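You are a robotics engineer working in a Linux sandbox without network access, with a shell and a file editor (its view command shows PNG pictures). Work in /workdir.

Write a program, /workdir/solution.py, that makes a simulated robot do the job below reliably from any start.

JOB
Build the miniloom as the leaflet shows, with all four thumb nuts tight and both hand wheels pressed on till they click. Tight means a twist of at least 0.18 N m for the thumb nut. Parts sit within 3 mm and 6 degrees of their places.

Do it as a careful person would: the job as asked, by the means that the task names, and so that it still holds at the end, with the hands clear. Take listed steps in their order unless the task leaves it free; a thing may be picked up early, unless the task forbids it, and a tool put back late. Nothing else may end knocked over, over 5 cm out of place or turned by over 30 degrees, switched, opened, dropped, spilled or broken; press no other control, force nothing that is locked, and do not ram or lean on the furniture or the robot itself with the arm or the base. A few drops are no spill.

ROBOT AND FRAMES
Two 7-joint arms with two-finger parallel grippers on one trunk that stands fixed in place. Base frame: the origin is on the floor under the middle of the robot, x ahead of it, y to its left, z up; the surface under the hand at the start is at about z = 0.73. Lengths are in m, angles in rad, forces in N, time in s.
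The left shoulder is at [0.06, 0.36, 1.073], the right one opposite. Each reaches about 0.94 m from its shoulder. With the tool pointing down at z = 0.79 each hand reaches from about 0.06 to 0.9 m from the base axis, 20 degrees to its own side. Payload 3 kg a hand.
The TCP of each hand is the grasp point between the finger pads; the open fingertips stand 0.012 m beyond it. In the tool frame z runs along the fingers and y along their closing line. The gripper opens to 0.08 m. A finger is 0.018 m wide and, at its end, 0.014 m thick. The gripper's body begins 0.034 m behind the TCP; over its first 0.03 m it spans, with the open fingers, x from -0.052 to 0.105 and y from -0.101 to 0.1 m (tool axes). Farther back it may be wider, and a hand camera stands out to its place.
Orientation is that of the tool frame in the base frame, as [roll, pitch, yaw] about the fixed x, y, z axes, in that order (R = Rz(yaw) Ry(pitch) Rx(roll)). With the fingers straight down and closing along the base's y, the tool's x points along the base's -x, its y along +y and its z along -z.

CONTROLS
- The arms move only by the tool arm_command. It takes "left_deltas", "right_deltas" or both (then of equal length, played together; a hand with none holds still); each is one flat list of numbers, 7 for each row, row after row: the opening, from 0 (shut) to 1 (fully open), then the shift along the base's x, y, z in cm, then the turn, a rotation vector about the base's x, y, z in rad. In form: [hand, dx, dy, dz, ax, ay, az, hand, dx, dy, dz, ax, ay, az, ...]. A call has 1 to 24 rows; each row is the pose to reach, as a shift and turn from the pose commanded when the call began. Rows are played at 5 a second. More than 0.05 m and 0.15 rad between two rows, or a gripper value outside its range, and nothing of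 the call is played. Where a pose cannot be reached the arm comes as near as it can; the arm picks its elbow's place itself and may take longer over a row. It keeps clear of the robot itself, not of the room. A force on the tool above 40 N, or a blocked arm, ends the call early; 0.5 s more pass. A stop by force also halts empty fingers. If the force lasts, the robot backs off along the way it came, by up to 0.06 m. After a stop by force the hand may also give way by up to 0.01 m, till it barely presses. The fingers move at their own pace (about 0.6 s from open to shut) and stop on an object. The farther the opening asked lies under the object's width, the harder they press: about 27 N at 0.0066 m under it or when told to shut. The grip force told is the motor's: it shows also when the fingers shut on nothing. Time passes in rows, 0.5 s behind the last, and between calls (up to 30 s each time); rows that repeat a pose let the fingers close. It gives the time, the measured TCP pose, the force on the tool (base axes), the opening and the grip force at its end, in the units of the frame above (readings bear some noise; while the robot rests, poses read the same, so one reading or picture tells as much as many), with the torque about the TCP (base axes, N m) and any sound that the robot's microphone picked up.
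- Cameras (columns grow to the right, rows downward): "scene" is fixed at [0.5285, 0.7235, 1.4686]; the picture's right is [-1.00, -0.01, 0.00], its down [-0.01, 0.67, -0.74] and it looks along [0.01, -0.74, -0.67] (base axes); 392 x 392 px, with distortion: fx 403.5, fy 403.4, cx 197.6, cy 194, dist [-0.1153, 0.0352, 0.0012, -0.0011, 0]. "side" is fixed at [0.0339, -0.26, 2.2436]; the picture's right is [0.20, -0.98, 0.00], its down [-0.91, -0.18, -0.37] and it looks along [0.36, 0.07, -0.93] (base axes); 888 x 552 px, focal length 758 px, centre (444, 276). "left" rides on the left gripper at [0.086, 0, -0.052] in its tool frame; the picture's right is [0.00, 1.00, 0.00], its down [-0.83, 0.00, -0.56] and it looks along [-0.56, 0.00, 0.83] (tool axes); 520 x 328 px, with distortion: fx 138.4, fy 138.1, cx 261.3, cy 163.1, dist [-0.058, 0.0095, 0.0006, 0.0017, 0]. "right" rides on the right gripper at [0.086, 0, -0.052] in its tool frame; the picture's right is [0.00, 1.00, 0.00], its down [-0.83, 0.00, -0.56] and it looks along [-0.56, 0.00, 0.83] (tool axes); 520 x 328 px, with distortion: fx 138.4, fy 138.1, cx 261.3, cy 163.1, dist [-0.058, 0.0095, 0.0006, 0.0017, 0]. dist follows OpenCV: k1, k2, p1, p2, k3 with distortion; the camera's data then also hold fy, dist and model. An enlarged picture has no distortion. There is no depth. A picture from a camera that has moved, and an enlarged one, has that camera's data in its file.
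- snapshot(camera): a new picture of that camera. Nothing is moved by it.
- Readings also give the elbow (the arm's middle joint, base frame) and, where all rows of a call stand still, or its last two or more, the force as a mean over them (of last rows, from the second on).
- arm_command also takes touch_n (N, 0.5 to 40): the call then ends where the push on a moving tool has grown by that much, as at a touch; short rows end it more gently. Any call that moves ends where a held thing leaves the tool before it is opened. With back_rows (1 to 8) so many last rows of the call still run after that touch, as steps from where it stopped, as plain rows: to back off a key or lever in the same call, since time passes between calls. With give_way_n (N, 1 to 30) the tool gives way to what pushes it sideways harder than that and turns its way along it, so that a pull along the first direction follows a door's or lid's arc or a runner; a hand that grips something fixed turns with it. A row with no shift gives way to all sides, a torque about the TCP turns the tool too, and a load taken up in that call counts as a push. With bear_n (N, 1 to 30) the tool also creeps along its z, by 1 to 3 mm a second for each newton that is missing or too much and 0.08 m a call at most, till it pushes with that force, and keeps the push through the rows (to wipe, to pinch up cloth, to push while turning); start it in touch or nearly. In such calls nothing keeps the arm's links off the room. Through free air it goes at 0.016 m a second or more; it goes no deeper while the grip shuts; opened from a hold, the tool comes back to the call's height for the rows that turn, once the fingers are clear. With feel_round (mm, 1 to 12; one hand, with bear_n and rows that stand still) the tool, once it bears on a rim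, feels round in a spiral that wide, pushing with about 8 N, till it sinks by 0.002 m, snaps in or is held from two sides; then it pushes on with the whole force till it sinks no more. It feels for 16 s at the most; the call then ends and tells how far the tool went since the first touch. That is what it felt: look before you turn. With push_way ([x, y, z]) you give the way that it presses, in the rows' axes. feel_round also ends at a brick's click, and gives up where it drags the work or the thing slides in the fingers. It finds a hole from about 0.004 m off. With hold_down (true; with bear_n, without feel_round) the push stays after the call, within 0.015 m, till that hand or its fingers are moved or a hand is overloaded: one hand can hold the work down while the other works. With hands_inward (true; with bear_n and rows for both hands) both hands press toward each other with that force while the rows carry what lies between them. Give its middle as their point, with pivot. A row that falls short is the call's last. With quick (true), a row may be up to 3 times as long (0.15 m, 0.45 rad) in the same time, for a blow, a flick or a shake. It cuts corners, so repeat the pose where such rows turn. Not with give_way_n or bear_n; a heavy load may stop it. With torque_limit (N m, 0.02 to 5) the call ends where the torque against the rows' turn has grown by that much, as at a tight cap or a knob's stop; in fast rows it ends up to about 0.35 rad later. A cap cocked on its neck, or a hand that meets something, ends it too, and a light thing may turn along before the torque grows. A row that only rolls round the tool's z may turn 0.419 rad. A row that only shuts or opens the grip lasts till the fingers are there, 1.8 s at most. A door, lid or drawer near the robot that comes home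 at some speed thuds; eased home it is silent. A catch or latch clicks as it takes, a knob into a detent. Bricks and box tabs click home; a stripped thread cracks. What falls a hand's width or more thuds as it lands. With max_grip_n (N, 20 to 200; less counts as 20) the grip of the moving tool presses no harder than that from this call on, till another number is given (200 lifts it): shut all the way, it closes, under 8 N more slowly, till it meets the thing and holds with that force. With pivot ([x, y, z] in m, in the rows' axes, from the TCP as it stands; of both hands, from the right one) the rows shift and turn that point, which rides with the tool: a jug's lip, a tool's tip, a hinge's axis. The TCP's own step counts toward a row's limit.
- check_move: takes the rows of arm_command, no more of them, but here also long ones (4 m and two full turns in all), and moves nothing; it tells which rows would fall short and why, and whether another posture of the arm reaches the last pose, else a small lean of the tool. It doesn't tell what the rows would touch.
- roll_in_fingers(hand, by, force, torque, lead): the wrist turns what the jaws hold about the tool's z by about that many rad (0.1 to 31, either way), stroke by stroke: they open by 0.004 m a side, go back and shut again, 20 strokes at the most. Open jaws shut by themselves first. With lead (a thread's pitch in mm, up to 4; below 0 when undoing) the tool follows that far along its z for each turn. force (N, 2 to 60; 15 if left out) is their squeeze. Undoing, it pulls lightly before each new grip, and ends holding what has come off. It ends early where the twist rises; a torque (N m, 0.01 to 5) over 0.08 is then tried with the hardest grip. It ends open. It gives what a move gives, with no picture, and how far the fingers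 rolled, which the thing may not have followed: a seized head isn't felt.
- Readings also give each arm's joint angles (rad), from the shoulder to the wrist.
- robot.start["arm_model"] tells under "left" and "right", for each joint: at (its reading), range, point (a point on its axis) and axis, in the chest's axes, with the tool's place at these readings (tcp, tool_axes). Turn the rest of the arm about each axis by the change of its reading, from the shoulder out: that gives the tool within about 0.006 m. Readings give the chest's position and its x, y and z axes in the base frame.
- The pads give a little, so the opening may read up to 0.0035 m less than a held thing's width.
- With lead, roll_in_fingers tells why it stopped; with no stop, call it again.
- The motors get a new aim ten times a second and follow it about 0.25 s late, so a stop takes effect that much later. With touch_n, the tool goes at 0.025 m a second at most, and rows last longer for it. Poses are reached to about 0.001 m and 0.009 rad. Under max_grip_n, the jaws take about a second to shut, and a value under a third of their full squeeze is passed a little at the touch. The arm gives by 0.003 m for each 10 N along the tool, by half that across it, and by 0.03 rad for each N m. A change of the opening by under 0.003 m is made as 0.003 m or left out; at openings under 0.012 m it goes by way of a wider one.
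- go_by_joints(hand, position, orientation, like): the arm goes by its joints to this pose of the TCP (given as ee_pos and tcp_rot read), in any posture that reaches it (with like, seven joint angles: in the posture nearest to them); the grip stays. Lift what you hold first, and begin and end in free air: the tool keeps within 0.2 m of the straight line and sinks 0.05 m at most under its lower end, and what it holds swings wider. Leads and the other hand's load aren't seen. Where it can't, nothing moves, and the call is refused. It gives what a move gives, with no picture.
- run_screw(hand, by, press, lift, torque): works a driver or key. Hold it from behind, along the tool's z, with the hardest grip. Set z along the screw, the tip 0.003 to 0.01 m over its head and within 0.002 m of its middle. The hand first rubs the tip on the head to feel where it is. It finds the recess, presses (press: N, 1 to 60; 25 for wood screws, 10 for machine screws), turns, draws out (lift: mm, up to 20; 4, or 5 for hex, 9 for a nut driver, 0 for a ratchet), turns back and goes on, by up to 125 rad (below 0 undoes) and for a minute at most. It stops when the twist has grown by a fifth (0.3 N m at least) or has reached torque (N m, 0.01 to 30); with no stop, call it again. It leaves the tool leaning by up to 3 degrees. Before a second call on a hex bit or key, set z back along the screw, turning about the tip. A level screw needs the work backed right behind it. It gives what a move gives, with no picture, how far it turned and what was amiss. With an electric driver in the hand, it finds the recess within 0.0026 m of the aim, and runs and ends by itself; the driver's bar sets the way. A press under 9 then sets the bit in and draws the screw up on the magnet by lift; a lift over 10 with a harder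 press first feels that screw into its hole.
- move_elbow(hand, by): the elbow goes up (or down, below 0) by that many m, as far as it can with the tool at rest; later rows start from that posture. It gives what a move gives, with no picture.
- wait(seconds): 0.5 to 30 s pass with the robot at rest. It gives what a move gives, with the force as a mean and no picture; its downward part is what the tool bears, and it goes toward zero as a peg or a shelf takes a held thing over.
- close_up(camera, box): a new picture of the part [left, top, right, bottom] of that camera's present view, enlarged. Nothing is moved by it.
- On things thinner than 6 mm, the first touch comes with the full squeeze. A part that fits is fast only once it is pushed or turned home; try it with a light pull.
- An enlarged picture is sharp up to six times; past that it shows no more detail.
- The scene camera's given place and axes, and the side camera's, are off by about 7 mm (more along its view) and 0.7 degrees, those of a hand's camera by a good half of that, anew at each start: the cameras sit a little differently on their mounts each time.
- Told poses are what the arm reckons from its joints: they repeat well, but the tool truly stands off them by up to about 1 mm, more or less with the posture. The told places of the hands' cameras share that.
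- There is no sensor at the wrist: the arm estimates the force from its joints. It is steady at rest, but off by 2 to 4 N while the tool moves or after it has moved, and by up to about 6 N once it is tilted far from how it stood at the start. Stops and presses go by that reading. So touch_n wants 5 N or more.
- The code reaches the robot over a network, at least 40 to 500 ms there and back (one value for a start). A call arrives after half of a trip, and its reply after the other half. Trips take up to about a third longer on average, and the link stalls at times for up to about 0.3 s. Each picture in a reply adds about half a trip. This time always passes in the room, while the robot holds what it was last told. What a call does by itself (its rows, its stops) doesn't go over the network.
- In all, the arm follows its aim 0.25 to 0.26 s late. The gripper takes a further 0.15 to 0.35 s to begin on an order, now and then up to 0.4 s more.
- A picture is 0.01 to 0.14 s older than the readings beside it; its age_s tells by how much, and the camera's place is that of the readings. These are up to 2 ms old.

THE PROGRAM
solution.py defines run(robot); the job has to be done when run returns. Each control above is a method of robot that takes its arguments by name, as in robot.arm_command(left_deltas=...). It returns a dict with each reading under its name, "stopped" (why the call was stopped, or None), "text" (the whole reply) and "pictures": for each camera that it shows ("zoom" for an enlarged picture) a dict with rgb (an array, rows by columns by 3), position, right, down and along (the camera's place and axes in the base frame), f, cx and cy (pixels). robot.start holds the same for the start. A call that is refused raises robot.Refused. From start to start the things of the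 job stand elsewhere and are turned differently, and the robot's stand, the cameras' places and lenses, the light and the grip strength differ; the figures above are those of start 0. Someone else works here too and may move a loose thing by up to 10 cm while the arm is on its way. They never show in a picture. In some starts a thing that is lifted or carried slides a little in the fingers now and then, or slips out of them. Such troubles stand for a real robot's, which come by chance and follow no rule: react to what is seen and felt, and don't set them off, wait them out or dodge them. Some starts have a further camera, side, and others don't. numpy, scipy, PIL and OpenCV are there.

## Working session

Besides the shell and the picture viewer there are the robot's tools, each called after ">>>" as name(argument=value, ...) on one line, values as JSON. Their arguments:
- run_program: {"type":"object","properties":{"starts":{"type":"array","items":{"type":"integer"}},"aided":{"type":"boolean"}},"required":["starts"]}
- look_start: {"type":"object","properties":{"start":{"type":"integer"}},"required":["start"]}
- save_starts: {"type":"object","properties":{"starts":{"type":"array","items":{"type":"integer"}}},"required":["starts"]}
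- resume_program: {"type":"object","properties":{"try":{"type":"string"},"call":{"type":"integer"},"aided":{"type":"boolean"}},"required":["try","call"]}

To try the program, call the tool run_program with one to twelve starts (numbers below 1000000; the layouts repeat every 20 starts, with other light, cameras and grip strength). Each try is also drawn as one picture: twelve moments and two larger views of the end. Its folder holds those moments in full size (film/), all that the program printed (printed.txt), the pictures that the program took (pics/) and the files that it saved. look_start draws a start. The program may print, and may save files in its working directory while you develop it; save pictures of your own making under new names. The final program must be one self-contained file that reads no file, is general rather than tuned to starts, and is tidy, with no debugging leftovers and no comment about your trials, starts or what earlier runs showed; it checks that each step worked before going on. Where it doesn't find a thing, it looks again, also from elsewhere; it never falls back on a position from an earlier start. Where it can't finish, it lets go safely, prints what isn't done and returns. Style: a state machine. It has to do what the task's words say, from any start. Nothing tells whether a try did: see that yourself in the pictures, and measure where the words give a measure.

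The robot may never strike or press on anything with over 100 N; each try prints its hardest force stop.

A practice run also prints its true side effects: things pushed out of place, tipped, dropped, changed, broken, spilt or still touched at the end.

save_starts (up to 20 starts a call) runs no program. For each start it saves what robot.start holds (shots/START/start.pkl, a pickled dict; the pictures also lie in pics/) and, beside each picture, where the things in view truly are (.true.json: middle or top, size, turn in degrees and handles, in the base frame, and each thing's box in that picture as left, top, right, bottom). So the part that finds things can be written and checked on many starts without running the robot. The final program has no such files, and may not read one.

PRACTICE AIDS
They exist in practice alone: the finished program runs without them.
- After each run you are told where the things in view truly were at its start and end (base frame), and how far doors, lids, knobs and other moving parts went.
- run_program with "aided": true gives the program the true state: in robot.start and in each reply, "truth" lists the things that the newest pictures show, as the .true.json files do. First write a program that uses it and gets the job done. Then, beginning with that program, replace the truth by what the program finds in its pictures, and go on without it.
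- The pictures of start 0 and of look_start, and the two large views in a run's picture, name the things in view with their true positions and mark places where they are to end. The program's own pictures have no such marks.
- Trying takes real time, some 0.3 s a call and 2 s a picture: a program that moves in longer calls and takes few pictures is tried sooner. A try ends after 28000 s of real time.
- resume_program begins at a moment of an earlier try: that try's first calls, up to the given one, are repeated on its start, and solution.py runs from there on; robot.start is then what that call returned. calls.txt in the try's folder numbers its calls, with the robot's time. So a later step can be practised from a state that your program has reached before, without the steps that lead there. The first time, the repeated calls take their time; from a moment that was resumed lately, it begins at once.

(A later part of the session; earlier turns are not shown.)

```bash
cd /workdir && cat src/h_build.py
```

```text
# ---------------------------------------------------------------- the job, as a state machine

AHEAD = (120, 0, 400, 176)
BROAD = (10, 0, 510, 315)
WIDE = (50, 0, 470, 270)
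ALONG = (130, 0, 390, 260)
TOUCH, FIRM_PUSH = 8, 31
TIGHT, THREAD_PITCH, STROKE = 0.21, 1.0, 2.4
FASTENED, ON_STUDS = ('nut', 'wheel'), ('keeper', 'rail')
LEEWAY = {'nut': 9.5, 'wheel': 4, 'heddle': 5.5}
FOOT_PAST_BLOCKS = 40
MOST_MISHAPS, MOST_PLANS = 25, 200
MISRECKONINGS = (ArithmeticError, AttributeError, LookupError, TypeError, ValueError)


class Mishap(Exception):
    """A step did not work; the machine recovers and plans anew."""


class Builder:
    """Each state is a method that returns the next state, or None at the end."""

    def __init__(self, robot):
        self.robot = robot
        self.arms = {hand: Arm(robot, hand) for hand in SIDES}
        self.arm = self.bench = self.planner = self.job = None
        self.held, self.taken_at, self.braced = None, None, False
        self.leads, self.guesses, self.doubted, self.examined = [], [], [], []
        self.views, self.entries, self.flaws = [], [], []
        self.mishaps = self.plans = self.searches = self.sweeps = self.setbacks = self.attempts = 0
        self.height = self.proofs = 0

    def run(self):
        state = self.find_plate
        while state:
            state = self.step(state)

    def step(self, state):
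        try:
            return state()
        except (Mishap, self.robot.Refused) + MISRECKONINGS as mishap:
            print(f'{state.__name__}: {mishap}')
            self.mishaps += 1
            if state == self.finish:
                return None
            return self.recover if self.mishaps < MOST_MISHAPS else self.finish

    # -- helpers

    def route(self, arm, start, goal, held=None):
        part = None if held is None else self.job.part
        load = [] if held is None else [carry(held, part.shape.skin)]
        return Relief(self.bench.bodies(part)).route(arm.hand, start, goal, load)

    def travel(self, arm, goal, held=None):
        corners = self.route(arm, arm.pose, goal, held) if self.bench else [goal, goal]
        if corners is None:
            raise Mishap('no way leads there')
        self.follow(arm, corners, 0.045 if held is None else 0.03)

    def follow(self, arm, corners, stride):
        arm.raise_elbow()
        self.go(arm, *corners[:-1], stride=stride)
        arm.straighten()
        if length(corners[-1][:3, 3] - arm.pose[:3, 3]) > 3 * MM:
            self.go(arm, corners[-1], stride=0.014)

    @staticmethod
    def go(arm, *corners, **options):
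        stopped = arm.move(*corners, **options)
        if stopped:
            raise Mishap(stopped)

    def park(self, arm):
        if length(arm.pose[:3, 3] - PARKED[arm.hand][:3, 3]) > 0.03:
            self.travel(arm, PARKED[arm.hand])

    def take_arm(self, hand):
        self.park(self.arms['left' if hand == 'right' else 'right'])
        self.arm = self.arms[hand]
        return self.arm

    def view_from(self, hand, eye, rotation=DOWN, points=None):
        """A view, of the points or of all that is below, from that place or from as near to it as the arm reaches."""
        def easily_reached(place):
            way = reach_margin(hand, place) > 0.015 and self.route(arm, arm.pose, place)
            return way and way[-2][2, 3] < TABLE_Z + 0.48

        arm, tool = self.take_arm(hand), pose(eye, rotation) @ at(-86, 0, 52)
        ease = SHOULDERS[hand] + 0.45 * X - tool[:3, 3]
        choices = [shifted(tool, share * ease) for share in np.linspace(0, 1, 30)]
        self.travel(arm, next(filter(easily_reached, choices), choices[-1]))
        return arm.look(AHEAD if points is None else arm.window(points))

    def look_round(self, centre):
        """Views of a place on the table from four sides."""
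        hand, views = 'left' if centre[1] > 0 else 'right', []
        for yaw in (0.9, 0.1, -0.8, -1.9):
            swing = turn(Z * yaw * SIDES[hand]) @ turn(Y * -0.15)
            views.append(self.view_from(hand, np.r_[centre[:2], TABLE_Z] + swing @ (-0.07, 0, 0.33), swing @ DOWN))
        return views

    def look_all_over(self, shift):
        views = []
        for row, y in enumerate((0.42, 0.2, -0.03, -0.27, -0.5)):
            for x, skew in ((-0.13, -0.04), (0.07, 0.04))[::BOTH[row % 2]]:
                eye = self.bench.origin[:3, 3] + (x, y + skew, 0.34) + shift
                views.append(self.view_from('left' if y > 0 else 'right', eye))
        return views

    def scene(self, views, *without):
        return Scene(views, self.bench.table, self.bench.bodies(*without))

    def lose(self, part, *frames):
        """Strikes a part off the bench, to be looked for round its last known pose and at the other poses."""
        for parts in (self.bench.loose, self.bench.fitted):
            if part in parts:
                parts.remove(part)
        self.leads.append(part.centre)
        self.guesses += [(part.kind, frame) for frame in frames or [part.frame]]

    def goal(self, short=0.0):
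        """The tool pose that holds the part so many mm short of its place."""
        target = self.job.target
        frame = target.frame if target.seat is None else self.bench.plate.frame @ target.seat
        return shifted(frame, way_out(self.job.kind, frame) * short * MM) @ inverse(self.held)

    def outward(self):
        return unit(self.goal(1)[:3, 3] - self.goal()[:3, 3])

    def shortfall(self):
        """How many mm the held part is still short of its place."""
        return (self.arm.pose[:3, 3] - self.goal()[:3, 3]) @ self.outward() / MM

    def aside(self):
        """How many mm the held part lies beside the way to its place."""
        return length((self.arm.pose - self.goal(self.shortfall()))[:3, 3]) / MM

    def measure_part(self, closely):
        """Finds the held part in a new picture, which it returns."""
        arm, part = self.arm, self.job.part
        self.check_grip()
        part.frame = arm.pose @ self.held
        if closely and part.kind not in LONG_GRIPS:
            view = arm.look(arm.window(np.vstack([part.corners + 0.02 * way for way in (X, -X, Y, -Y, -2 * Z)])))
        else:
            view = arm.look(ALONG if closely else WIDE)
        self.held = fit_held(part, self.held, arm.pose, [view], self.bench.fitted).frame
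        view.blockers.append((part.shape, arm.pose @ self.held))
        return view

    def measure(self, spread):
        """Finds the held part in a new picture, and the loom in all those taken since it was last touched."""
        self.views.append(self.measure_part(bool(self.views)))
        if not self.measure_loom(self.views, spread):
            raise Mishap('the loom is not where it was')
        if length(turn_of((self.held @ self.job.grasp.tool)[:3, :3])) > 0.26:
            self.give_up_hold(f'the {self.job.kind} has turned too far in the fingers')

    def give_up_hold(self, reason):
        self.setbacks = max(self.setbacks, 1)
        raise Mishap(reason)

    def measure_loom(self, views, spread, guess=None):
        loom = fit_loom(self.bench, views, spread, self.bench.plate.frame if guess is None else guess)
        if loom.quality > 0.4:
            self.bench.move_plate(loom.frame)
        return loom.quality > 0.4

    def feel_in(self, enough):
        """While the part rests on a rim and still gets on, feels round for the opening."""
        before = np.inf
        while enough < self.shortfall() < before - 2 and self.holding():
            before = self.shortfall()
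            self.arm.play([self.arm.pose] * 3, bear_n=TOUCH, feel_round=3, push_way=(-self.outward()).tolist())

    def holding(self):
        return self.arm.holds(self.job.grasp.width, self.job.grasp.rough)

    def check_grip(self):
        if not self.holding():
            raise Mishap(f'the {self.job.kind} is not in the fingers')

    # -- getting to know the table

    def find_plate(self):
        arm = self.take_arm('right')
        for place in ((0.52, -0.06, 1.14), (0.45, -0.2, 1.2), (0.45, 0.1, 1.2)):
            self.travel(arm, pose(place + 0.01 * self.mishaps * Y, DOWN))
            plate = find_base(arm.look(BROAD), [])
            if plate is not None:
                self.bench = Bench(plate)
                return self.calibrate
        raise Mishap('the base plate is not to be seen')

    def calibrate(self):
        """Looks at the plate with each wrist turned four ways and from two sides, to learn how its camera sits."""
        plate, plates = self.bench.plate.frame, []
        for hand in ('right', 'left'):
            views = []
            for yaw, tilt in ((-1.4, 0), (0, 0.25), (0, -0.3), (0.9, 0)):
                swing = turn(Z * yaw * SIDES[hand]) @ turn(Y * tilt)
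                views.append(self.view_from(hand, plate[:3, 3] + swing @ (-0.06, 0, 0.25), swing @ DOWN))
            for side in (-0.12, 0.16):
                eye = plate[:3, 3] + (-0.08, side * SIDES[hand], 0.28)
                views.append(self.view_from(hand, eye, points=carry(plate, 1.15 * SHAPES['base'].corners)))
            starts = [shifted(plate, 0.012 * way) for way in (0 * X, X, -X, Y, -Y)]
            agreement, mount, plate = max((fit_mount(views, start) for start in starts), key=lambda found: found[0])
            if agreement < 0.6:
                raise Mishap('the plate does not look the same from all sides')
            self.arm.mount = mount
            plates.append(plate)
        self.bench = Bench(nudged(plates[0], step_between(*plates) / 2))
        self.planner = Planner(self.bench)
        return self.survey

    def survey(self):
        """Looks over the whole table, from new places each time."""
        bench = self.bench
        views = self.look_all_over(((0, 0, 0), (0.04, -0.1, -0.03), (-0.03, 0.09, -0.03))[self.sweeps % 3])
        self.sweeps += 1
        if all(body.kind != 'leaflet' or body.centre[1] > bench.high[1] for body in bench.fixed):
            bench.fixed.append(find_leaflet(views, bench.origin))
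        for upright in (False, True) if bench.loose or bench.fitted else (True,):
            self.leads += find_parts(bench, views, -np.inf, np.inf, bench.rests, upright)
        return self.plan

    def search(self):
        """Looks round a place for missing parts, however they lie."""
        centre = self.leads[0]
        self.leads = [lead for lead in self.leads if length((lead - centre)[:2]) > 0.05]
        views = self.look_round(centre)
        if length((centre - self.bench.plate.centre)[:2]) < 0.2:
            self.measure_loom(views, 6)
        self.searches += 1
        low, high = centre[:2] - 0.28, centre[:2] + 0.28
        for upright in (False, True):
            leads = find_parts(self.bench, views, low, high, self.guesses + self.bench.rests, upright)
            self.leads += [lead for lead in leads if length((lead - centre)[:2]) > 0.05 and self.searches < 6]
        return self.plan

    def examine_beam(self):
        """Looks closely at both ends of a beam, to be sure which has the long tip."""
        beam = self.examined[-1]
        hand, eye = 'left' if beam.centre[1] > 0 else 'right', np.r_[beam.centre[:2] - (0.05, 0), TABLE_Z + 0.28]
        views = [self.view_from(hand, eye, points=carry(beam.frame, 1.25 * beam.shape.corners))]
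        scene = self.scene(views, beam)
        sighting = scene.locate('beam', beam.frame, 5)
        if sighting.sure > 0.45:
            beam.frame = max((sighting.frame, sighting.frame @ at(0, 0, 0, 180)), key=scene.tip_shows)
        return self.plan

    # -- mishaps

    def recover(self):
        arm, job = self.arm, self.job
        if self.taken_at is not None:
            self.planner.bar(job.hand, self.taken_at)
        if self.held is not None:
            if self.holding():
                return self.withdraw
            job.part.frame, self.held = arm.pose @ self.held, None
            self.lose(job.part, job.source.frame, shifted(job.target.frame, (job.kind == 'nut') * 6.5 * MM * Z))
            arm.grip(min(arm.width + 0.012, (job.grasp.width + 8) * MM))
        self.unbrace()
        for other in self.arms.values():
            if length(other.pose[:3, 3] - MEETING) < 0.12:
                other.move(other.pose @ at(0, 0, -130), stride=0.02)
        if arm.pose[2, 3] < TABLE_Z + 0.2:
            arm.move(shifted(arm.pose, 0.06 * way_in(arm.pose)), stride=0.015)
        return self.unbend if self.planner else self.find_plate

    def withdraw(self):
        """Backs a held part away to try again; the second time, it is put down to be taken anew."""
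        job, arm, bench = self.job, self.arm, self.bench
        self.setbacks += 1
        if self.setbacks > 4:
            return self.let_go
        clear = ENTRIES[job.kind][0] + 10
        if length(arm.pose[:3, 3] - self.goal()[:3, 3]) < clear * MM:
            self.go(arm, shifted(arm.pose, self.outward() * (clear - self.shortfall()) * MM), stride=0.005)
        self.unbrace()
        self.take_arm(job.hand)
        if self.views and not self.measure_loom(self.views, 6):
            self.go(arm, shifted(arm.pose, 0.12 * Z))
            view = self.measure_part(False)
            if not self.measure_loom([view], 8):
                self.measure_loom([view], 8, find_base(view, bench.fixed))
        if self.setbacks > 1:
            self.planner.bar(job.hand, job.target.frame @ job.grasp.tool)
            for refuge in itertools.islice(self.planner.refuges(job, self.held), 12):
                way = self.route(arm, arm.pose, refuge.frame @ inverse(self.held), self.held)
                if way and arm.can_follow(way):
                    job.target, job.sequel = refuge, None
                    break
        return self.carry

    def let_go(self):
        """Sets the held part down right where the hand is, to be looked for anew."""
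        arm, part = self.arm, self.job.part
        arm.move(shifted(arm.pose, (TABLE_Z - arm.pose[2, 3]) * Z), stride=0.005, touch_n=TOUCH)
        arm.grip(arm.width + 0.012)
        part.frame, self.held = arm.pose @ self.held, None
        self.lose(part)
        return self.recover

    def unbend(self):
        """An elbow that has swung out could meet a wall; with the tool upright in free air it comes back."""
        arm = self.arm
        if arm.elbow_out:
            with contextlib.suppress(Mishap):
                self.travel(arm, pose((0.5, 0.5 * arm.pose[1, 3], TABLE_Z + 0.26), DOWN))
        return self.plan

    # -- one transfer

    def plan(self):
        bench, kind = self.bench, self.bench.next_kind()
        self.plans, self.taken_at = self.plans + 1, None
        if kind is None or self.plans > MOST_PLANS:
            return self.finish
        if any(map(bench.unfound, SEATS)):
            if self.leads:
                return self.search
            if self.sweeps < (3 if bench.unfound(kind) else 2):
                return self.survey
        else:
            self.leads, self.guesses, self.sweeps, self.searches = [], [], 0, 0
< truncated lines 331-397 >
....grasp.tool
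        up = way_in(tool)
        arm.move(shifted(tool, 0.06 * up), shifted(tool, 0.025 * up), stride=0.005, touch_n=TOUCH) \
            or arm.move(shifted(tool, 0.021 * up), tool, stride=0.005, touch_n=TOUCH)
        self.taken_at = tool
        if arm.pose[2, 3] - tool[2, 3] > 3 * MM:
            raise Mishap(f'the hand touched something over the {job.kind}')
        centred = (job.kind == 'nut', True, False)
        self.held = shifted(inverse(job.grasp.tool), np.where(centred, 0, carry(inverse(arm.pose), tool[:3, 3])))
        arm.grip(0)
        self.check_grip()
        if job.kind == 'nut' and job.target.seat is not None and job.target.has(job.part):
            self.height, self.attempts, self.proofs = self.shortfall(), 0, 0
            return self.screw
        in_rest = job.kind == 'heddle' and job.part.upright and not self.bench.over_plate(job.part.centre)
        return self.slide if in_rest and job.target.seat is None and not job.sequel else self.lift

    def slide(self):
        arm = self.arm
        shift = self.job.target.frame[:3, 3] - self.job.source.frame[:3, 3]
        along = self.job.part.frame[:3, 0]
        end = shifted(arm.pose, along * (along @ shift))
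        self.go(arm, shifted(arm.pose, 3 * MM * Z), shifted(end, 3 * MM * Z), end, stride=0.008)
        return self.release

    def lift(self):
        job, arm = self.job, self.arm
        self.go(arm, shifted(arm.pose, 0.02 * way_out(job.kind, job.part.frame)), stride=0.005)
        self.check_grip()
        return self.carry

    def carry(self):
        job, self.taken_at = self.job, None
        if job.sequel:
            self.travel(self.arm, self.goal(), self.held)
            return self.hand_over
        if job.target.seat is None:
            self.travel(self.arm, self.goal(40), self.held)
            return self.lay_down if job.grasp.rough else self.set_down
        self.entries, self.attempts, self.arm.sounds = list(ENTRIES[job.kind]), 0, ''
        return self.sight

    def hand_over(self):
        """The other hand takes the part in the air; only then does this one let go."""
        giver, taker, sequel = self.arm, self.arms[self.job.sequel.hand], self.job.sequel
        self.measure_part(True)
        self.go(giver, self.goal(), stride=0.01)
        tool = giver.pose @ self.held @ sequel.grasp.tool
        ready = tool @ at(0, 0, -130)
        taker.opening = opening = (sequel.grasp.width + 12) * MM
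        self.go(taker, shifted(ready, SIDES[taker.hand] * 0.1 * Y), ready, tool @ at(0, 0, -50))
        stopped = taker.move(tool, stride=0.005, touch_n=TOUCH)
        if not stopped:
            taker.grip(0)
        if stopped or not taker.holds(sequel.grasp.width):
            taker.grip(opening)
            self.go(taker, ready)
            raise Mishap(f'the other hand could not take the {sequel.kind}')
        giver.grip((self.job.grasp.width + 12) * MM)
        self.job, self.arm, self.held = sequel, taker, inverse(sequel.grasp.tool)
        back = giver.pose @ at(0, 0, -130)
        self.go(giver, back, shifted(back, SIDES[giver.hand] * 0.1 * Y), stride=0.02)
        self.park(giver)
        self.measure_part(True)
        return self.carry

    def sight(self):
        """Hovers beside the seat, so that the part does not hide it."""
        hover = self.goal(self.entries[0] + 22)
        side = hover[:3, 1] * np.sign(hover[:3, 1] @ (self.bench.plate.centre - hover[:3, 3]))
        self.travel(self.arm, shifted(hover, side * 0.04 * (self.job.kind == 'frame')), self.held)
        self.views = []
        self.measure(6)
        return self.brace if self.job.kind == 'wheel' and not self.braced else self.align

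    def brace(self):
        """The left hand takes hold of the left side of the loom, opposite the wheel's seat."""
        left = self.arms['left']
        hold = levelled(self.bench.plate.frame) @ at(np.sign(self.job.target.seat[0, 3]) * 36, 90, 63) @ pose(rotation=DOWN)
        left.opening = 0.034
        self.travel(left, shifted(hold, 0.035 * Z))
        self.braced = True
        self.go(left, hold, stride=0.005, touch_n=TOUCH)
        left.grip(0)
        if not left.holds(16):
            raise Mishap('the left hand has no hold on the loom')
        self.views = []
        return self.align

    def unbrace(self):
        left = self.arms['left']
        if self.braced:
            left.grip(0.034)
            left.move(shifted(left.pose, 0.07 * Z))
            self.braced = False

    def set_down(self):
        self.measure_part(True)
        self.arm.move(self.goal(25), self.goal(-1), stride=0.005, touch_n=TOUCH)
        if self.job.kind in dict(RESTING):
            self.feel_in(4)
        self.check_grip()
        if self.shortfall() > 5 + 5 * self.setbacks:
            raise Mishap(f'something is in the way of the {self.job.kind}')
        return self.release

    def lay_down(self):
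        """Lets a roughly held part settle on the table, where it is then looked for anew."""
        job, arm = self.job, self.arm
        arm.move(self.goal(25), self.goal(), stride=0.005, touch_n=TOUCH)
        arm.grip(job.target.opening(job.grasp))
        job.part.frame, self.held = job.target.frame, None
        self.lose(job.part)
        raise Mishap(f'the {job.kind} had to be laid down')

    def align(self):
        """Hovers just short of the seat until a picture asks for no more than a small correction."""
        hover = self.entries[0] + 5
        for _ in range(3):
            self.go(self.arm, self.goal(hover + 10), self.goal(hover), stride=0.005)
            self.measure(2.5)
            if length(step_between(self.arm.pose, self.goal(hover)) * (1, 1, 1, 0.1, 0.1, 0.1)) < 4 * MM:
                break
        self.arm.move(self.goal(hover - 2.5), stride=0.003, touch_n=TOUCH)
        return self.thread if self.job.kind in ON_STUDS else self.insert

    def thread(self):
        """Stirs the part onto its two studs, at first only so far that it can't jam if one end stays up."""
        arm, part, entry = self.arm, self.job.part, self.entries[0]
        radius = (1.2, 1.2, 1.8, 0.8, 1.5)[self.attempts] * MM
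        angles = np.arange(20) * np.pi / 3 + 2.4 * self.attempts
        stir = [nudged(self.goal(short), np.r_[turn(Z * angle) @ X * radius, Z * 0.006 * np.sin(0.7 * angle)])
                for short, angle in zip(np.linspace(entry + 1, entry - 4, len(angles)), angles)]
        arm.play(stir + [self.goal(entry - 5.5)] * 2, touch_n=1.5 * TOUCH)
        self.measure_part(True)
        part.frame = arm.pose @ self.held
        if part.off(self.goal() @ self.held) > entry - 1.5:
            return self.retry
        arm.move(self.goal(entry - 6), self.goal(-2), stride=0.003, touch_n=TOUCH)
        self.feel_in(3)
        return self.release

    def insert(self):
        """Lowers the part to its next entry or its seat. The heddle is not rubbed on a block, which would topple."""
        arm, kind, entry = self.arm, self.job.kind, self.entries[0]
        depth, leeway = self.entries[1] + 5 if self.entries[1:] else -2, LEEWAY.get(kind, 3)
        arm.move(self.goal(entry + 2), self.goal(depth), stride=0.003, touch_n=TOUCH)
        if kind != 'heddle' or self.shortfall() < FOOT_PAST_BLOCKS:
            self.feel_in(max(depth, 0) + leeway)
        self.check_grip()
        if self.aside() > 3:
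            self.views = []
            self.measure(7)
        self.height = self.shortfall()
        astray = self.aside() > 3.5 + self.attempts / 2 + 2 * (kind == 'heddle')
        if astray or not -4 - 5 * (kind == 'wheel') < self.height < max(depth, 0) + leeway:
            return self.retry
        if kind == 'nut' and self.height < 2:
            self.give_up_hold('the nut does not take the thread')
        if kind == 'heddle' and self.height < leeway and self.aside() > 1:
            arm.move(self.goal(self.height + 1), self.goal(self.height), stride=MM, touch_n=TOUCH)
        self.entries, self.attempts, self.proofs = self.entries[1:], 0, 0
        return self.align if self.height > leeway else {'nut': self.screw, 'wheel': self.press}.get(kind, self.release)

    def retry(self):
        self.attempts += 1
        if self.attempts > (4 if self.job.kind in ON_STUDS else 3):
            raise Mishap(f'the {self.job.kind} does not go in')
        back = self.entries[0] + 10 - self.shortfall()
        self.go(self.arm, shifted(self.arm.pose, self.outward() * back * MM), stride=0.004)
        self.views = []
        self.measure(5)
        return self.align

    def screw(self):
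        """One stroke of the wrist. A nut is tight once it has twice withstood the twist and then held against the hand."""
        arm = self.arm
        if not self.attempts and length(lean_and_yaw(arm.hand, arm.pose)[0]) > 0.04:
            self.attempts += 1
            arm.grip(0.037)
            return self.regrip
        arm.grip(0)
        withstood = (self.height < 2 or self.attempts > 8) and arm.twist(0.7, swing=0.035, torque_limit=TIGHT)
        angle = min(STROKE - arm.roll, 0.8 if withstood else np.inf)
        arm.twist(angle, 0.8 * MM, 0.06 if withstood else 0.41)
        self.height = max(self.height - THREAD_PITCH * angle / (2 * np.pi), 0.3)
        borne = arm.torque[2]
        arm.grip(0.037)
        self.proofs += bool(withstood) and borne - arm.torque[2] > 0.08
        self.attempts += 1
        if self.proofs < 2 and self.attempts < 24:
            return self.regrip
        if self.proofs < 2:
            self.flaws.append('a thumb nut did not prove tight')
        return self.release

    def regrip(self):
        """Turns the open hand back and sees how far the nut has come."""
        arm, nut = self.arm, self.job.part
        if arm.roll > STROKE - 1.5:
            arm.twist(-STROKE - arm.roll)
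        nut.frame = self.goal(self.height) @ self.held
        if self.attempts % 2:
            view = arm.look(arm.window(carry(nut.frame, 2 * nut.shape.corners)))
            found = fit([(nut.shape, ALONE)], nut.frame, [view], [], (0.3, 0.3, 4, 0.1, 0.1, 0.1), (4, 3, 2, 1, 1))
            if found.quality > 0.5:
                self.height = max(self.height + 0.7 * (found.frame[2, 3] - nut.frame[2, 3]) / MM, 0.3)
        above = self.goal(self.height) @ self.held @ self.job.grasp.tool
        upright = pose(above[:3, 3], turn(Z * lean_and_yaw(arm.hand, arm.pose)[1]) @ DOWN)
        arm.play(between(arm.hand, arm.pose, upright, 0.01, 0.06))
        return self.screw

    def press(self):
        """Pushes the wheel along its axle till it clicks; if it does not, again with the shut fingertips."""
        arm, out = self.arm, self.outward()
        while 'snap' not in arm.sounds and arm.force @ out < FIRM_PUSH + 2 * self.attempts and self.shortfall() > -30:
            if arm.move(shifted(arm.pose, -2 * MM * out), stride=MM):
                break
        arm.move(shifted(arm.pose, out * (arm.force @ out) * 0.45 * MM), stride=0.003)
        if 'snap' in arm.sounds:
            return self.release
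        self.attempts += 1
        if self.attempts > 2:
            raise Mishap('the wheel does not click')
        if self.attempts == 1:
            arm.grip(0.055)
            self.go(arm, shifted(self.goal(25), -0.002 * Z), stride=0.008)
            arm.grip(0)
            arm.move(shifted(self.goal(-10), -0.002 * Z), stride=0.003, touch_n=TOUCH)
        return self.press

    def release(self):
        job, arm, out = self.job, self.arm, self.outward()
        job.part.frame, self.held = job.target.frame, None
        if job.target.seat is not None:
            self.bench.seat(job.part, job.target.seat)
        arm.grip(job.target.opening(job.grasp))
        arm.move(shifted(arm.pose, 0.015 * out), shifted(arm.pose, 0.015 * out + 0.055 * Z), stride=0.012)
        self.unbrace()
        return self.centre if job.kind == 'heddle' and job.target.seat is not None else self.check

    def centre(self):
        """The heddle has play along its length. If it clearly lies off the middle, it is taken once more and shifted."""
        def ends_show(far):
            frame, others = shifted(heddle.frame, far * MM * along), self.bench.bodies(heddle)
            return fit([(heddle.shape, ALONE)], frame, views, others, (1, 1, 0.3, 0.01, 0.01, 0.3), (1.2, 1, 1)).weakest

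        job, arm, views = self.job, self.arm, [self.arm.look(WIDE)]
        self.measure_loom(views, 6)
        heddle, along = job.part, job.part.frame[:3, 0]
        far = max((-3, -2, 2, 3), key=ends_show)
        if ends_show(far) > max(0.35, *map(ends_show, (-1, 0, 1))) + 0.15:
            off = far * MM * along
            tool = shifted(heddle.frame @ job.grasp.tool, off)
            if not arm.move(shifted(tool, 0.03 * Z), tool, stride=0.005, touch_n=TOUCH):
                arm.grip(0)
                arm.move(shifted(arm.pose, MM * Z), shifted(arm.pose, MM * Z - 0.55 * off), stride=MM)
                arm.grip(job.target.opening(job.grasp))
            arm.move(shifted(tool, 0.07 * Z), stride=0.012)
        return self.check

    def check(self):
        """Sees that the part is where it was put, if need be from more sides; with the heddle, the blocks too.
        Nuts and wheels have shown it by holding."""
        def in_place(part):
            sighting = self.scene(views, part).locate(part.kind, part.frame, 3)
            return sighting.fit.quality > 0.62 and part.off(sighting.frame) < (2.8 if fitted else 4)

        job, views = self.job, [self.arm.look(WIDE)]
        fitted, unsure = job.part.seat is not None, [job.part]
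        if fitted:
            self.measure_loom(views, 6)
            unsure = [] if job.kind in FASTENED else self.bench.fitted[-3:] if job.kind == 'heddle' else unsure
        unsure = [part for part in unsure if not in_place(part)]
        if fitted and unsure:
            views = self.look_round(job.part.centre)
            self.measure_loom(views, 6)
        for part in [part for part in unsure if not in_place(part)]:
            print(f'check: the {part.kind} is not where it was put')
            self.lose(part)
        if job.kind == 'heddle' and job.part in self.bench.fitted and self.bench.free_seats('block'):
            self.bench.unseat(job.part)
        return self.unbend

    def finish(self):
        """Sets down whatever is still held, takes the hands away and tells what is not done."""
        with contextlib.suppress(Mishap, self.robot.Refused):
            if self.held is not None:
                self.let_go()
            self.unbrace()
        for arm in self.arms.values():
            with contextlib.suppress(Mishap, self.robot.Refused):
                self.park(arm)
        missing = [kind for kind in SEATS for _ in (self.bench.free_seats(kind) if self.bench else SEATS[kind])]
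        undone = self.flaws + (['not fitted: ' + ', '.join(missing)] if missing else [])
        print('; '.join(undone) or 'The miniloom is built.')
        return None


def run(robot):
    Builder(robot).run()
```

```bash
cd /workdir && sed -n 326,400p src/h_build.py; echo -----; grep -n "def fit_held" -A48 src/g_find.py
```

```text
                return self.search
            if self.sweeps < (3 if bench.unfound(kind) else 2):
                return self.survey
        else:
            self.leads, self.guesses, self.sweeps, self.searches = [], [], 0, 0
        for part, seat, twist in itertools.product(bench.loose, bench.free_seats(kind), likenesses(kind)):
            if part.kind == kind not in FASTENED and part.upright and part.off(bench.plate.frame @ seat @ twist) < 2:
                bench.seat(part, seat @ twist)
                return self.plan
        for part in bench.loose:
            if part.kind == kind == 'beam' and part not in self.examined:
                self.examined.append(part)
                return self.examine_beam
        self.views, self.setbacks = [], 0
        self.job = self.planner.next_transfer(kind) if any(part.kind == kind for part in bench.loose) else None
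        if self.job is None and self.mishaps < MOST_MISHAPS:
            for part in [part for part in bench.loose if part.kind == kind]:
                self.lose(part)
            self.planner.barred, self.mishaps = [], self.mishaps + 5
            return self.plan
        return self.approach if self.job else self.finish

    def approach(self):
        """Goes over the part if the arm can follow the whole transfer; if not from here, perhaps from nearer by."""
        job = self.job
        arm = self.take_arm(job.hand)
        pick, place = (site.frame @ job.grasp.tool for site in (job.source, job.target))
        nearer = pose((0.45, 0.6 * pick[1, 3], TABLE_Z + 0.24), pick[:3, :3])
        for last in (False, True):
            there = self.route(arm, arm.pose, shifted(pick, 0.07 * way_in(pick)))
            onward = self.route(arm, pick, place, inverse(job.grasp.tool))
            reached = there and arm.can_follow(there + [pick])
            if reached and onward and arm.can_follow(there + onward):
                job.part.frame, arm.opening = job.source.frame, min(job.source.opening(job.grasp), FULL_OPENING)
                self.taken_at = pick
                self.follow(arm, there, 0.045)
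                return self.inspect
            way = None if last else self.route(arm, arm.pose, nearer)
            if way and arm.can_follow(way):
                self.follow(arm, way, 0.045)
        self.planner.bar(job.hand, place if reached else pick)
        return self.plan

    def inspect(self):
        """Finds the part anew from right over it, and sees whether its neighbours are still in their places.
        Which way up a nut lies is judged only with the tool upright, when the camera sees it at a slant."""
        job, arm, part = self.job, self.arm, self.job.part
        views = [arm.look(WIDE)] + ([] if job.kind in LONG_GRIPS else [arm.look(arm.window(part.corners))])
        bare = self.scene(views[:1], *self.bench.loose)
        gone = [other for other in self.bench.loose if other is not part and bare.support(other.kind, other.frame) < -0.5
                and all(length(other.centre - place) > 0.01 for place in self.doubted)]
        self.doubted += [other.centre for other in gone]
        scene = self.scene(views, part)
        sighting = scene.locate(part.kind, part.frame, 5)
        if sighting.fit.count > 15 and sighting.sure < 0.45:
            gone.append(part)
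        for other in gone:
            self.lose(other)
        found = sighting.frame if sighting.fit.count > 15 else part.frame
        spins = part.kind == 'nut' or part.kind == 'wheel' and not part.upright
        telling = spins and not gone and (part.kind == 'wheel' or arm.pose[2, 2] < -0.95)
        turned = scene.right_way_round(part.kind, sighting).frame if telling else found
        if turned[2, :3] @ found[2, :3] < -0.9 and np.abs(found[2, :3]).max() > 0.99:
            part.frame = turned
            return self.plan
        part.frame = pose(found[:3, 3], part.frame[:3, :3]) if spins else found
        job.source = self.planner.source(part)
        return self.plan if gone or job.source.gaps(job.grasp).min() < -1 * MM else self.grasp

    def grasp(self):
        job, arm = self.job, self.arm
        tool = job.part.frame @ job.grasp.tool
        up = way_in(tool)
        arm.move(shifted(tool, 0.06 * up), shifted(tool, 0.025 * up), stride=0.005, touch_n=TOUCH) \
            or arm.move(shifted(tool, 0.021 * up), tool, stride=0.005, touch_n=TOUCH)
-----
327:def fit_held(part, held, tool, views, others):
328-    """Fits a part in the fingers; `held` is its pose in the tool's frame as last known. If that no longer matches,
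329-    the ways it can slide between the pads are tried. A long part's slide also shows in how wide it looks."""
330-    def attempt(grip, slide, freedom, reaches, fine=False):
331-        start = grip @ pose(np.array([slide[0], 0, slide[1]]) * MM, turn(Y * np.radians(slide[2])))
332-        return fit([(part.shape, held)], start, views, others, freedom, reaches, tool[:3, :3], fine=fine)
333-
334-    def depth_change(found):
335-        return abs((found.frame - kept.frame)[:3, 3] @ unit(views[0].eye - tool[:3, 3])) / MM
336-
337-    best = kept = attempt(tool, (0, 0, 0), (1.5, 0.7, 1, 0.3, 1, 0.4), (2.5, 2, 1.5, 1, 1))
338-    while best.merit < 1.5:
339-        slid = max((attempt(best.frame, slide, (4, 0.5, 3, 0.2, 4, 0.3), (4, 3, 2, 1.5, 1))
340-                    for slide in itertools.product((0, -6, 6), (0, -5, 7), (0, -5, 5, -11, 11))),
341-                   key=lambda found: found.merit - 0.02 * depth_change(found))
342-        if slid.merit < best.merit + 0.1:
343-            break
344-        best = slid
345-    doubt = length(step_between(kept.frame, best.frame)[3:]) + 0.05 * depth_change(best)
346-    best = best if best.merit > kept.merit + 0.1 + min(doubt, 0.35) else kept
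347-    if part.kind in LONG_GRIPS:
348-        if kept.weakest < 0.35:
349-            slid = max((attempt(tool, (*far * held[:3:2, 0], 0), (4, 0.7, 2, 0.2, 2, 0.3), (4, 3, 2, 1.5, 1))
350-                        for far in range(-100, 101, 4)), key=lambda found: found.merit)
351-            best = slid if slid.merit > max(best.merit - 0.1, 1.45) else best
352-        for _ in range(4):
353-            best = attempt(best.frame, (0, 0, 0), (3, 0.7, 3, 0.3, 4, 0.4), (1.5, 1, 1, 0.7, 0.7), True)
354-        change = step_between(ALONE, inverse(kept.frame) @ best.frame)
355-        best = best if (np.abs(change[::2]) > (1.5 * MM, 3 * MM, 0.025)).any() else kept
356-    best.frame = inverse(tool) @ best.frame @ held
357-    return best
```

```bash
cd /workdir && cat src/b_kit.py; echo ------; cat /tmp/he.py; echo -----; cat /tmp/hs.py; ls -la /tmp/hd.pkl
```

```text
# ---------------------------------------------------------------- the kit (sizes in mm)
# A part's own x runs along it and its own z points up as it is fitted.
# The loom's frame has its origin in the middle of the base plate's top.

TABLE_Z = 0.73
PLATE = 20
BOTH = (1, -1)


def at(x, y, z, degrees=0):
    return pose(np.array([x, y, z]) * MM, turn(Z * np.radians(degrees)))


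def side_frame_shape():
    solids = [box(6.5, 8, (0, 24))]
    for s in BOTH:
        solids += [box((s * 6.5, s * 59.5), 8, (0, 66)), box((s * 59.5, s * 70.5), 8, (0, 40.7)),
                   box((s * 70.5, s * 125), 8, (0, 66)), box((s * 55, s * 85), 5, (-13, 0)),
                   rod(2, 3, 66, 101, (s * 108, 0), 12)]
    return Shape(solids)


BEAM_TIP = Shape([rod(0, 3.2, 99, 111, facets=12)], spacing=1.2)
SHAPES = {
    'base': Shape([box(130, 110, (-PLATE, 0))],
                  [box((s * 54.7, s * 85.3), (t * 84.7, t * 95.3), (-15, 0)) for s in BOTH for t in BOTH]),
    'frame': side_frame_shape(),
    'stretcher': Shape([box(98, 6, (-16, 0)), box(81.5, 3.2, (-30, -16))]),
    'beam': Shape([rod(0, 14.07, -79.7, 79.7, facets=8, smooth=False), rod(0, 5, -100, 99, facets=12), *BEAM_TIP.solids]),
    'keeper': Shape([box(125, 8, 5)], [rod(2, 3.6, -5, 5, (s * 108, 0), 16) for s in BOTH] + [box(10.4, 4.4, 5)]),
    'rail': Shape([box(105, 12, 6)], [rod(2, 3.8, -6, 6, (s * 90, 0), 16) for s in BOTH]),
    'nut': Shape([rod(2, 12.7, -2, 6), rod(2, 7, -6, -2, facets=16)], [rod(2, 3.3, -6, 6, facets=16)]),
    'wheel': Shape([rod(0, 21, -7, 7, facets=32), rod(0, 12.4, 7, 13)]),
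    'block': Shape([box((s * 4.6, s * 18), 8, (0, 52)) for s in BOTH] + [box(4.6, 8, (0, 38)), box(10, 4, (-9, 0))]),
    'heddle': Shape([box(102, 4, (-18, 0)), box(79, 1, (-70, -18)), box(81, 4, (-82, -70))]),
    'frame rest': Shape([box(99.5, 15.3, (0, 17))], [box((s * 54.7, s * 85.3), 5.3, (2, 17)) for s in BOTH]),
    'block rest': Shape([box(18, 12.3, (0, 13))], [box(10.5, 4.5, (2, 13))]),
    'wheel rest': Shape([box(15, 10, (0, 42))]),
    'stretcher rest': Shape([box(30, (s * 3.6, s * 15), (0, 14)) for s in BOTH]),
    'heddle rest': Shape([box(40, (s * 4.4, s * 12.4), (0, 16)) for s in BOTH]),
    'leaflet': Shape([Prism([(0, 0), (274, 115), (274, 120), (0, 120)], 1, -212, 212)], spacing=7),
    'tray': Shape([box(155, (0, 300), (0, 33))], spacing=6),
    'table': Shape([box((-222, 425), (-752, 462), (-10, 0))], spacing=100),
    'wall': Shape([box(500, 10, (0, 600))], spacing=10),
}

# The kit's rests, and the parts that may stand in them, round the base plate.
RESTS = [('stretcher rest', at(25, 403, -PLATE)), ('heddle rest', at(25, -403, -PLATE))]
RESTS += [('frame rest', at(25, s * 180, -PLATE)) for s in BOTH]
RESTS += [('block rest', at(-155, s * 184.7, -PLATE)) for s in BOTH]
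RESTS += [('wheel rest', at(-155, y, -PLATE)) for y in (395, -375)]
SURROUNDINGS = [('tray', at(-15, 512, -PLATE)), ('leaflet', at(195, 725, -PLATE)), ('wall', at(0, -810, -PLATE))]
RESTING = [('heddle', at(25, -403, 64)), ('stretcher', at(25, 403, 12))]
RESTING += [('frame', at(25, s * 180, -3.5)) for s in BOTH]
RESTING += [('wheel', at(-155, y, 11, -90)) for y in (378, -392)]

# The leaflet's steps, in order: the kind of part and its seats in the loom.
SEATS = {
    'frame': [at(0, s * 90, 0) for s in BOTH],
    'stretcher': [at(0, 0, 40, 90)],
    'beam': [at(s * 65, 0, 45.7, -90) for s in BOTH],
    'keeper': [at(0, s * 90, 71) for s in BOTH],
    'rail': [at(s * 108, 0, 82, 90) for s in BOTH],
    'nut': [at(s * 108, t * 90, 94) for s in BOTH for t in BOTH],
    'wheel': [at(s * 65, -107, 45.7, -90) for s in BOTH],
    'block': [at(0, s * 90, 76) for s in BOTH],
    'heddle': [at(0, 0, 132, 90)],
}

# How far short of its seat a part first meets the loom, and where it meets it again.
ENTRIES = {'frame': (13,), 'stretcher': (56,), 'beam': (34,), 'keeper': (35,), 'rail': (25,), 'nut': (13,),
           'wheel': (13,), 'block': (9,), 'heddle': (78, 14)}

# Colours as tints() gives them (red over green, green over blue, brightness), and their spreads.
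COLOURS = {
    'table': ((0.00, 0.00, -0.01), (0.03, 0.05, 0.30)),
    'rest': ((0.30, 0.03, -0.10), (0.07, 0.12, 0.38)),
    'base': ((0.54, 0.09, -0.18), (0.07, 0.12, 0.30)),
    'frame': ((0.43, 0.27, 0.20), (0.08, 0.12, 0.30)),
    'stretcher': ((0.66, 0.16, 0.06), (0.10, 0.12, 0.35)),
    'beam': ((0.42, 0.23, 0.28), (0.07, 0.12, 0.30)),
    'keeper': ((0.70, 0.19, -0.03), (0.09, 0.12, 0.30)),
    'rail': ((0.26, 0.01, 0.35), (0.07, 0.12, 0.30)),
    'nut': ((0.39, 0.69, 0.05), (0.11, 0.32, 0.30)),
    'wheel': ((-0.37, -0.15, -0.48), (0.15, 0.12, 0.34)),
    'block': ((0.44, 0.14, -0.48), (0.14, 0.12, 0.30)),
    'heddle': ((0.25, -0.04, 0.22), (0.07, 0.12, 0.30)),
    'glare': ((0.20, -0.22, 0.50), (0.07, 0.12, 0.20)),
    'other': ((0.25, -0.10, -0.30), (0.20, 0.30, 0.70)),
}

# ---------------------------------------------------------------- the hand (tool frame, mm)

DOWN = np.diag([-1.0, 1.0, -1.0])
FULL_OPENING = 0.08
PALM = Shape([Prism([(-34, -20), (-34, 20), (-95, 32), (-125, 32), (-125, -32), (-95, -32)], 1, -102, 102),
              box((-53, -20), 18, (-90, -47)),
              Prism([(-49, 91), (-75, 109), (-125, 25), (-90, 25), (-60, 70)], 1, -17, 17),
              rod(2, 62, -270, -125, facets=8)], spacing=7)
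PALM_BODY = Shape(PALM.solids[:1], spacing=20)


@functools.lru_cache(maxsize=None)
def fingers(opening):
    """Both fingers at an opening in whole mm."""
    inner = opening / 2
    outline = [(inner, 12), (inner, -34), (inner + 27, -34), (inner + 27, -24), (inner + 14, 12)]
    return Shape([Prism([(s * y, z) for y, z in outline[::s]], 0, -9.5, 9.5) for s in BOTH], spacing=6)
------
from plain import *
import pickle
D=pickle.load(open('/tmp/hd.pkl','rb'))
g=[g for g in grasps('heddle') if abs(inverse(g.tool)[0,3]*1e3+25)<1 and abs(g.tool[2,0])<.01][0]; H0=inverse(g.tool)
full=SHAPES['heddle']; bar=Shape(full.solids[:1])
class P: kind='heddle'
for run,M,O,pics in D:
    if not pics: continue
    others=[Body(k,O@s) for k in SEATS if k!='heddle' for s in SEATS[k]]
    s=f'{run[:3]}_{run[9:]} y{(CAM@M)[1,3]*1e3:+.1f}'
    for sh in (full,bar):
        P.shape=sh; s+=' ||'
        for c,f,z in pics[:3]:
            v=mk(f,M,7); F=fit_held(P,H0,v.tool,[v],others); d=step_between(H0,F.frame)*1e3
            s+=' (%.0f %.0f|%.0f %.0f)'%(d[0],d[2],d[3],d[4])
    print(s.replace('-0 ','0 ').replace('-0|','0|').replace('-0)','0)'),flush=True)
-----
import glob,re,sys,os
for d in sorted(glob.glob('runs/03[46]_*')+glob.glob('runs/043_*')+glob.glob('runs/046_*')+glob.glob('runs/050_*')):
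    if not os.path.exists(d+'/log.txt'): continue
    on=False; out=[]
    for l in open(d+'/log.txt'):
        if ' approach ' in l:
            on=' heddle ' in l and 'ASIDE' not in l
            if on: out.append('|| '+' '.join(l.split()[5:11]))
        elif on:
            if l.startswith('   held'):
                v=eval(l[l.rindex('['):]); q=l[l.index('['):l.index(']')+1]
                out.append('h'+q.replace(' ','').replace('0.','.')+'(%.0f %.0f %.0f|%.0f %.0f %.0f)'%tuple(v))
            elif l.startswith('      at'): out.append('STOP'+l.split('at')[1].strip().replace(' ',''))
            elif re.match(r'\d+ t\d+ r\d+ (retry|release|recover)',l): out.append(l.split()[3]+(l.split()[5] if 'short' in l else ''))
    print(d[5:],' '.join(out).replace('-0 ','0 ').replace('-0|','0|').replace('-0)','0)')[:330])
-rw-r--r-- 1 agent agent 41600 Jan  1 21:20 /tmp/hd.pkl
```

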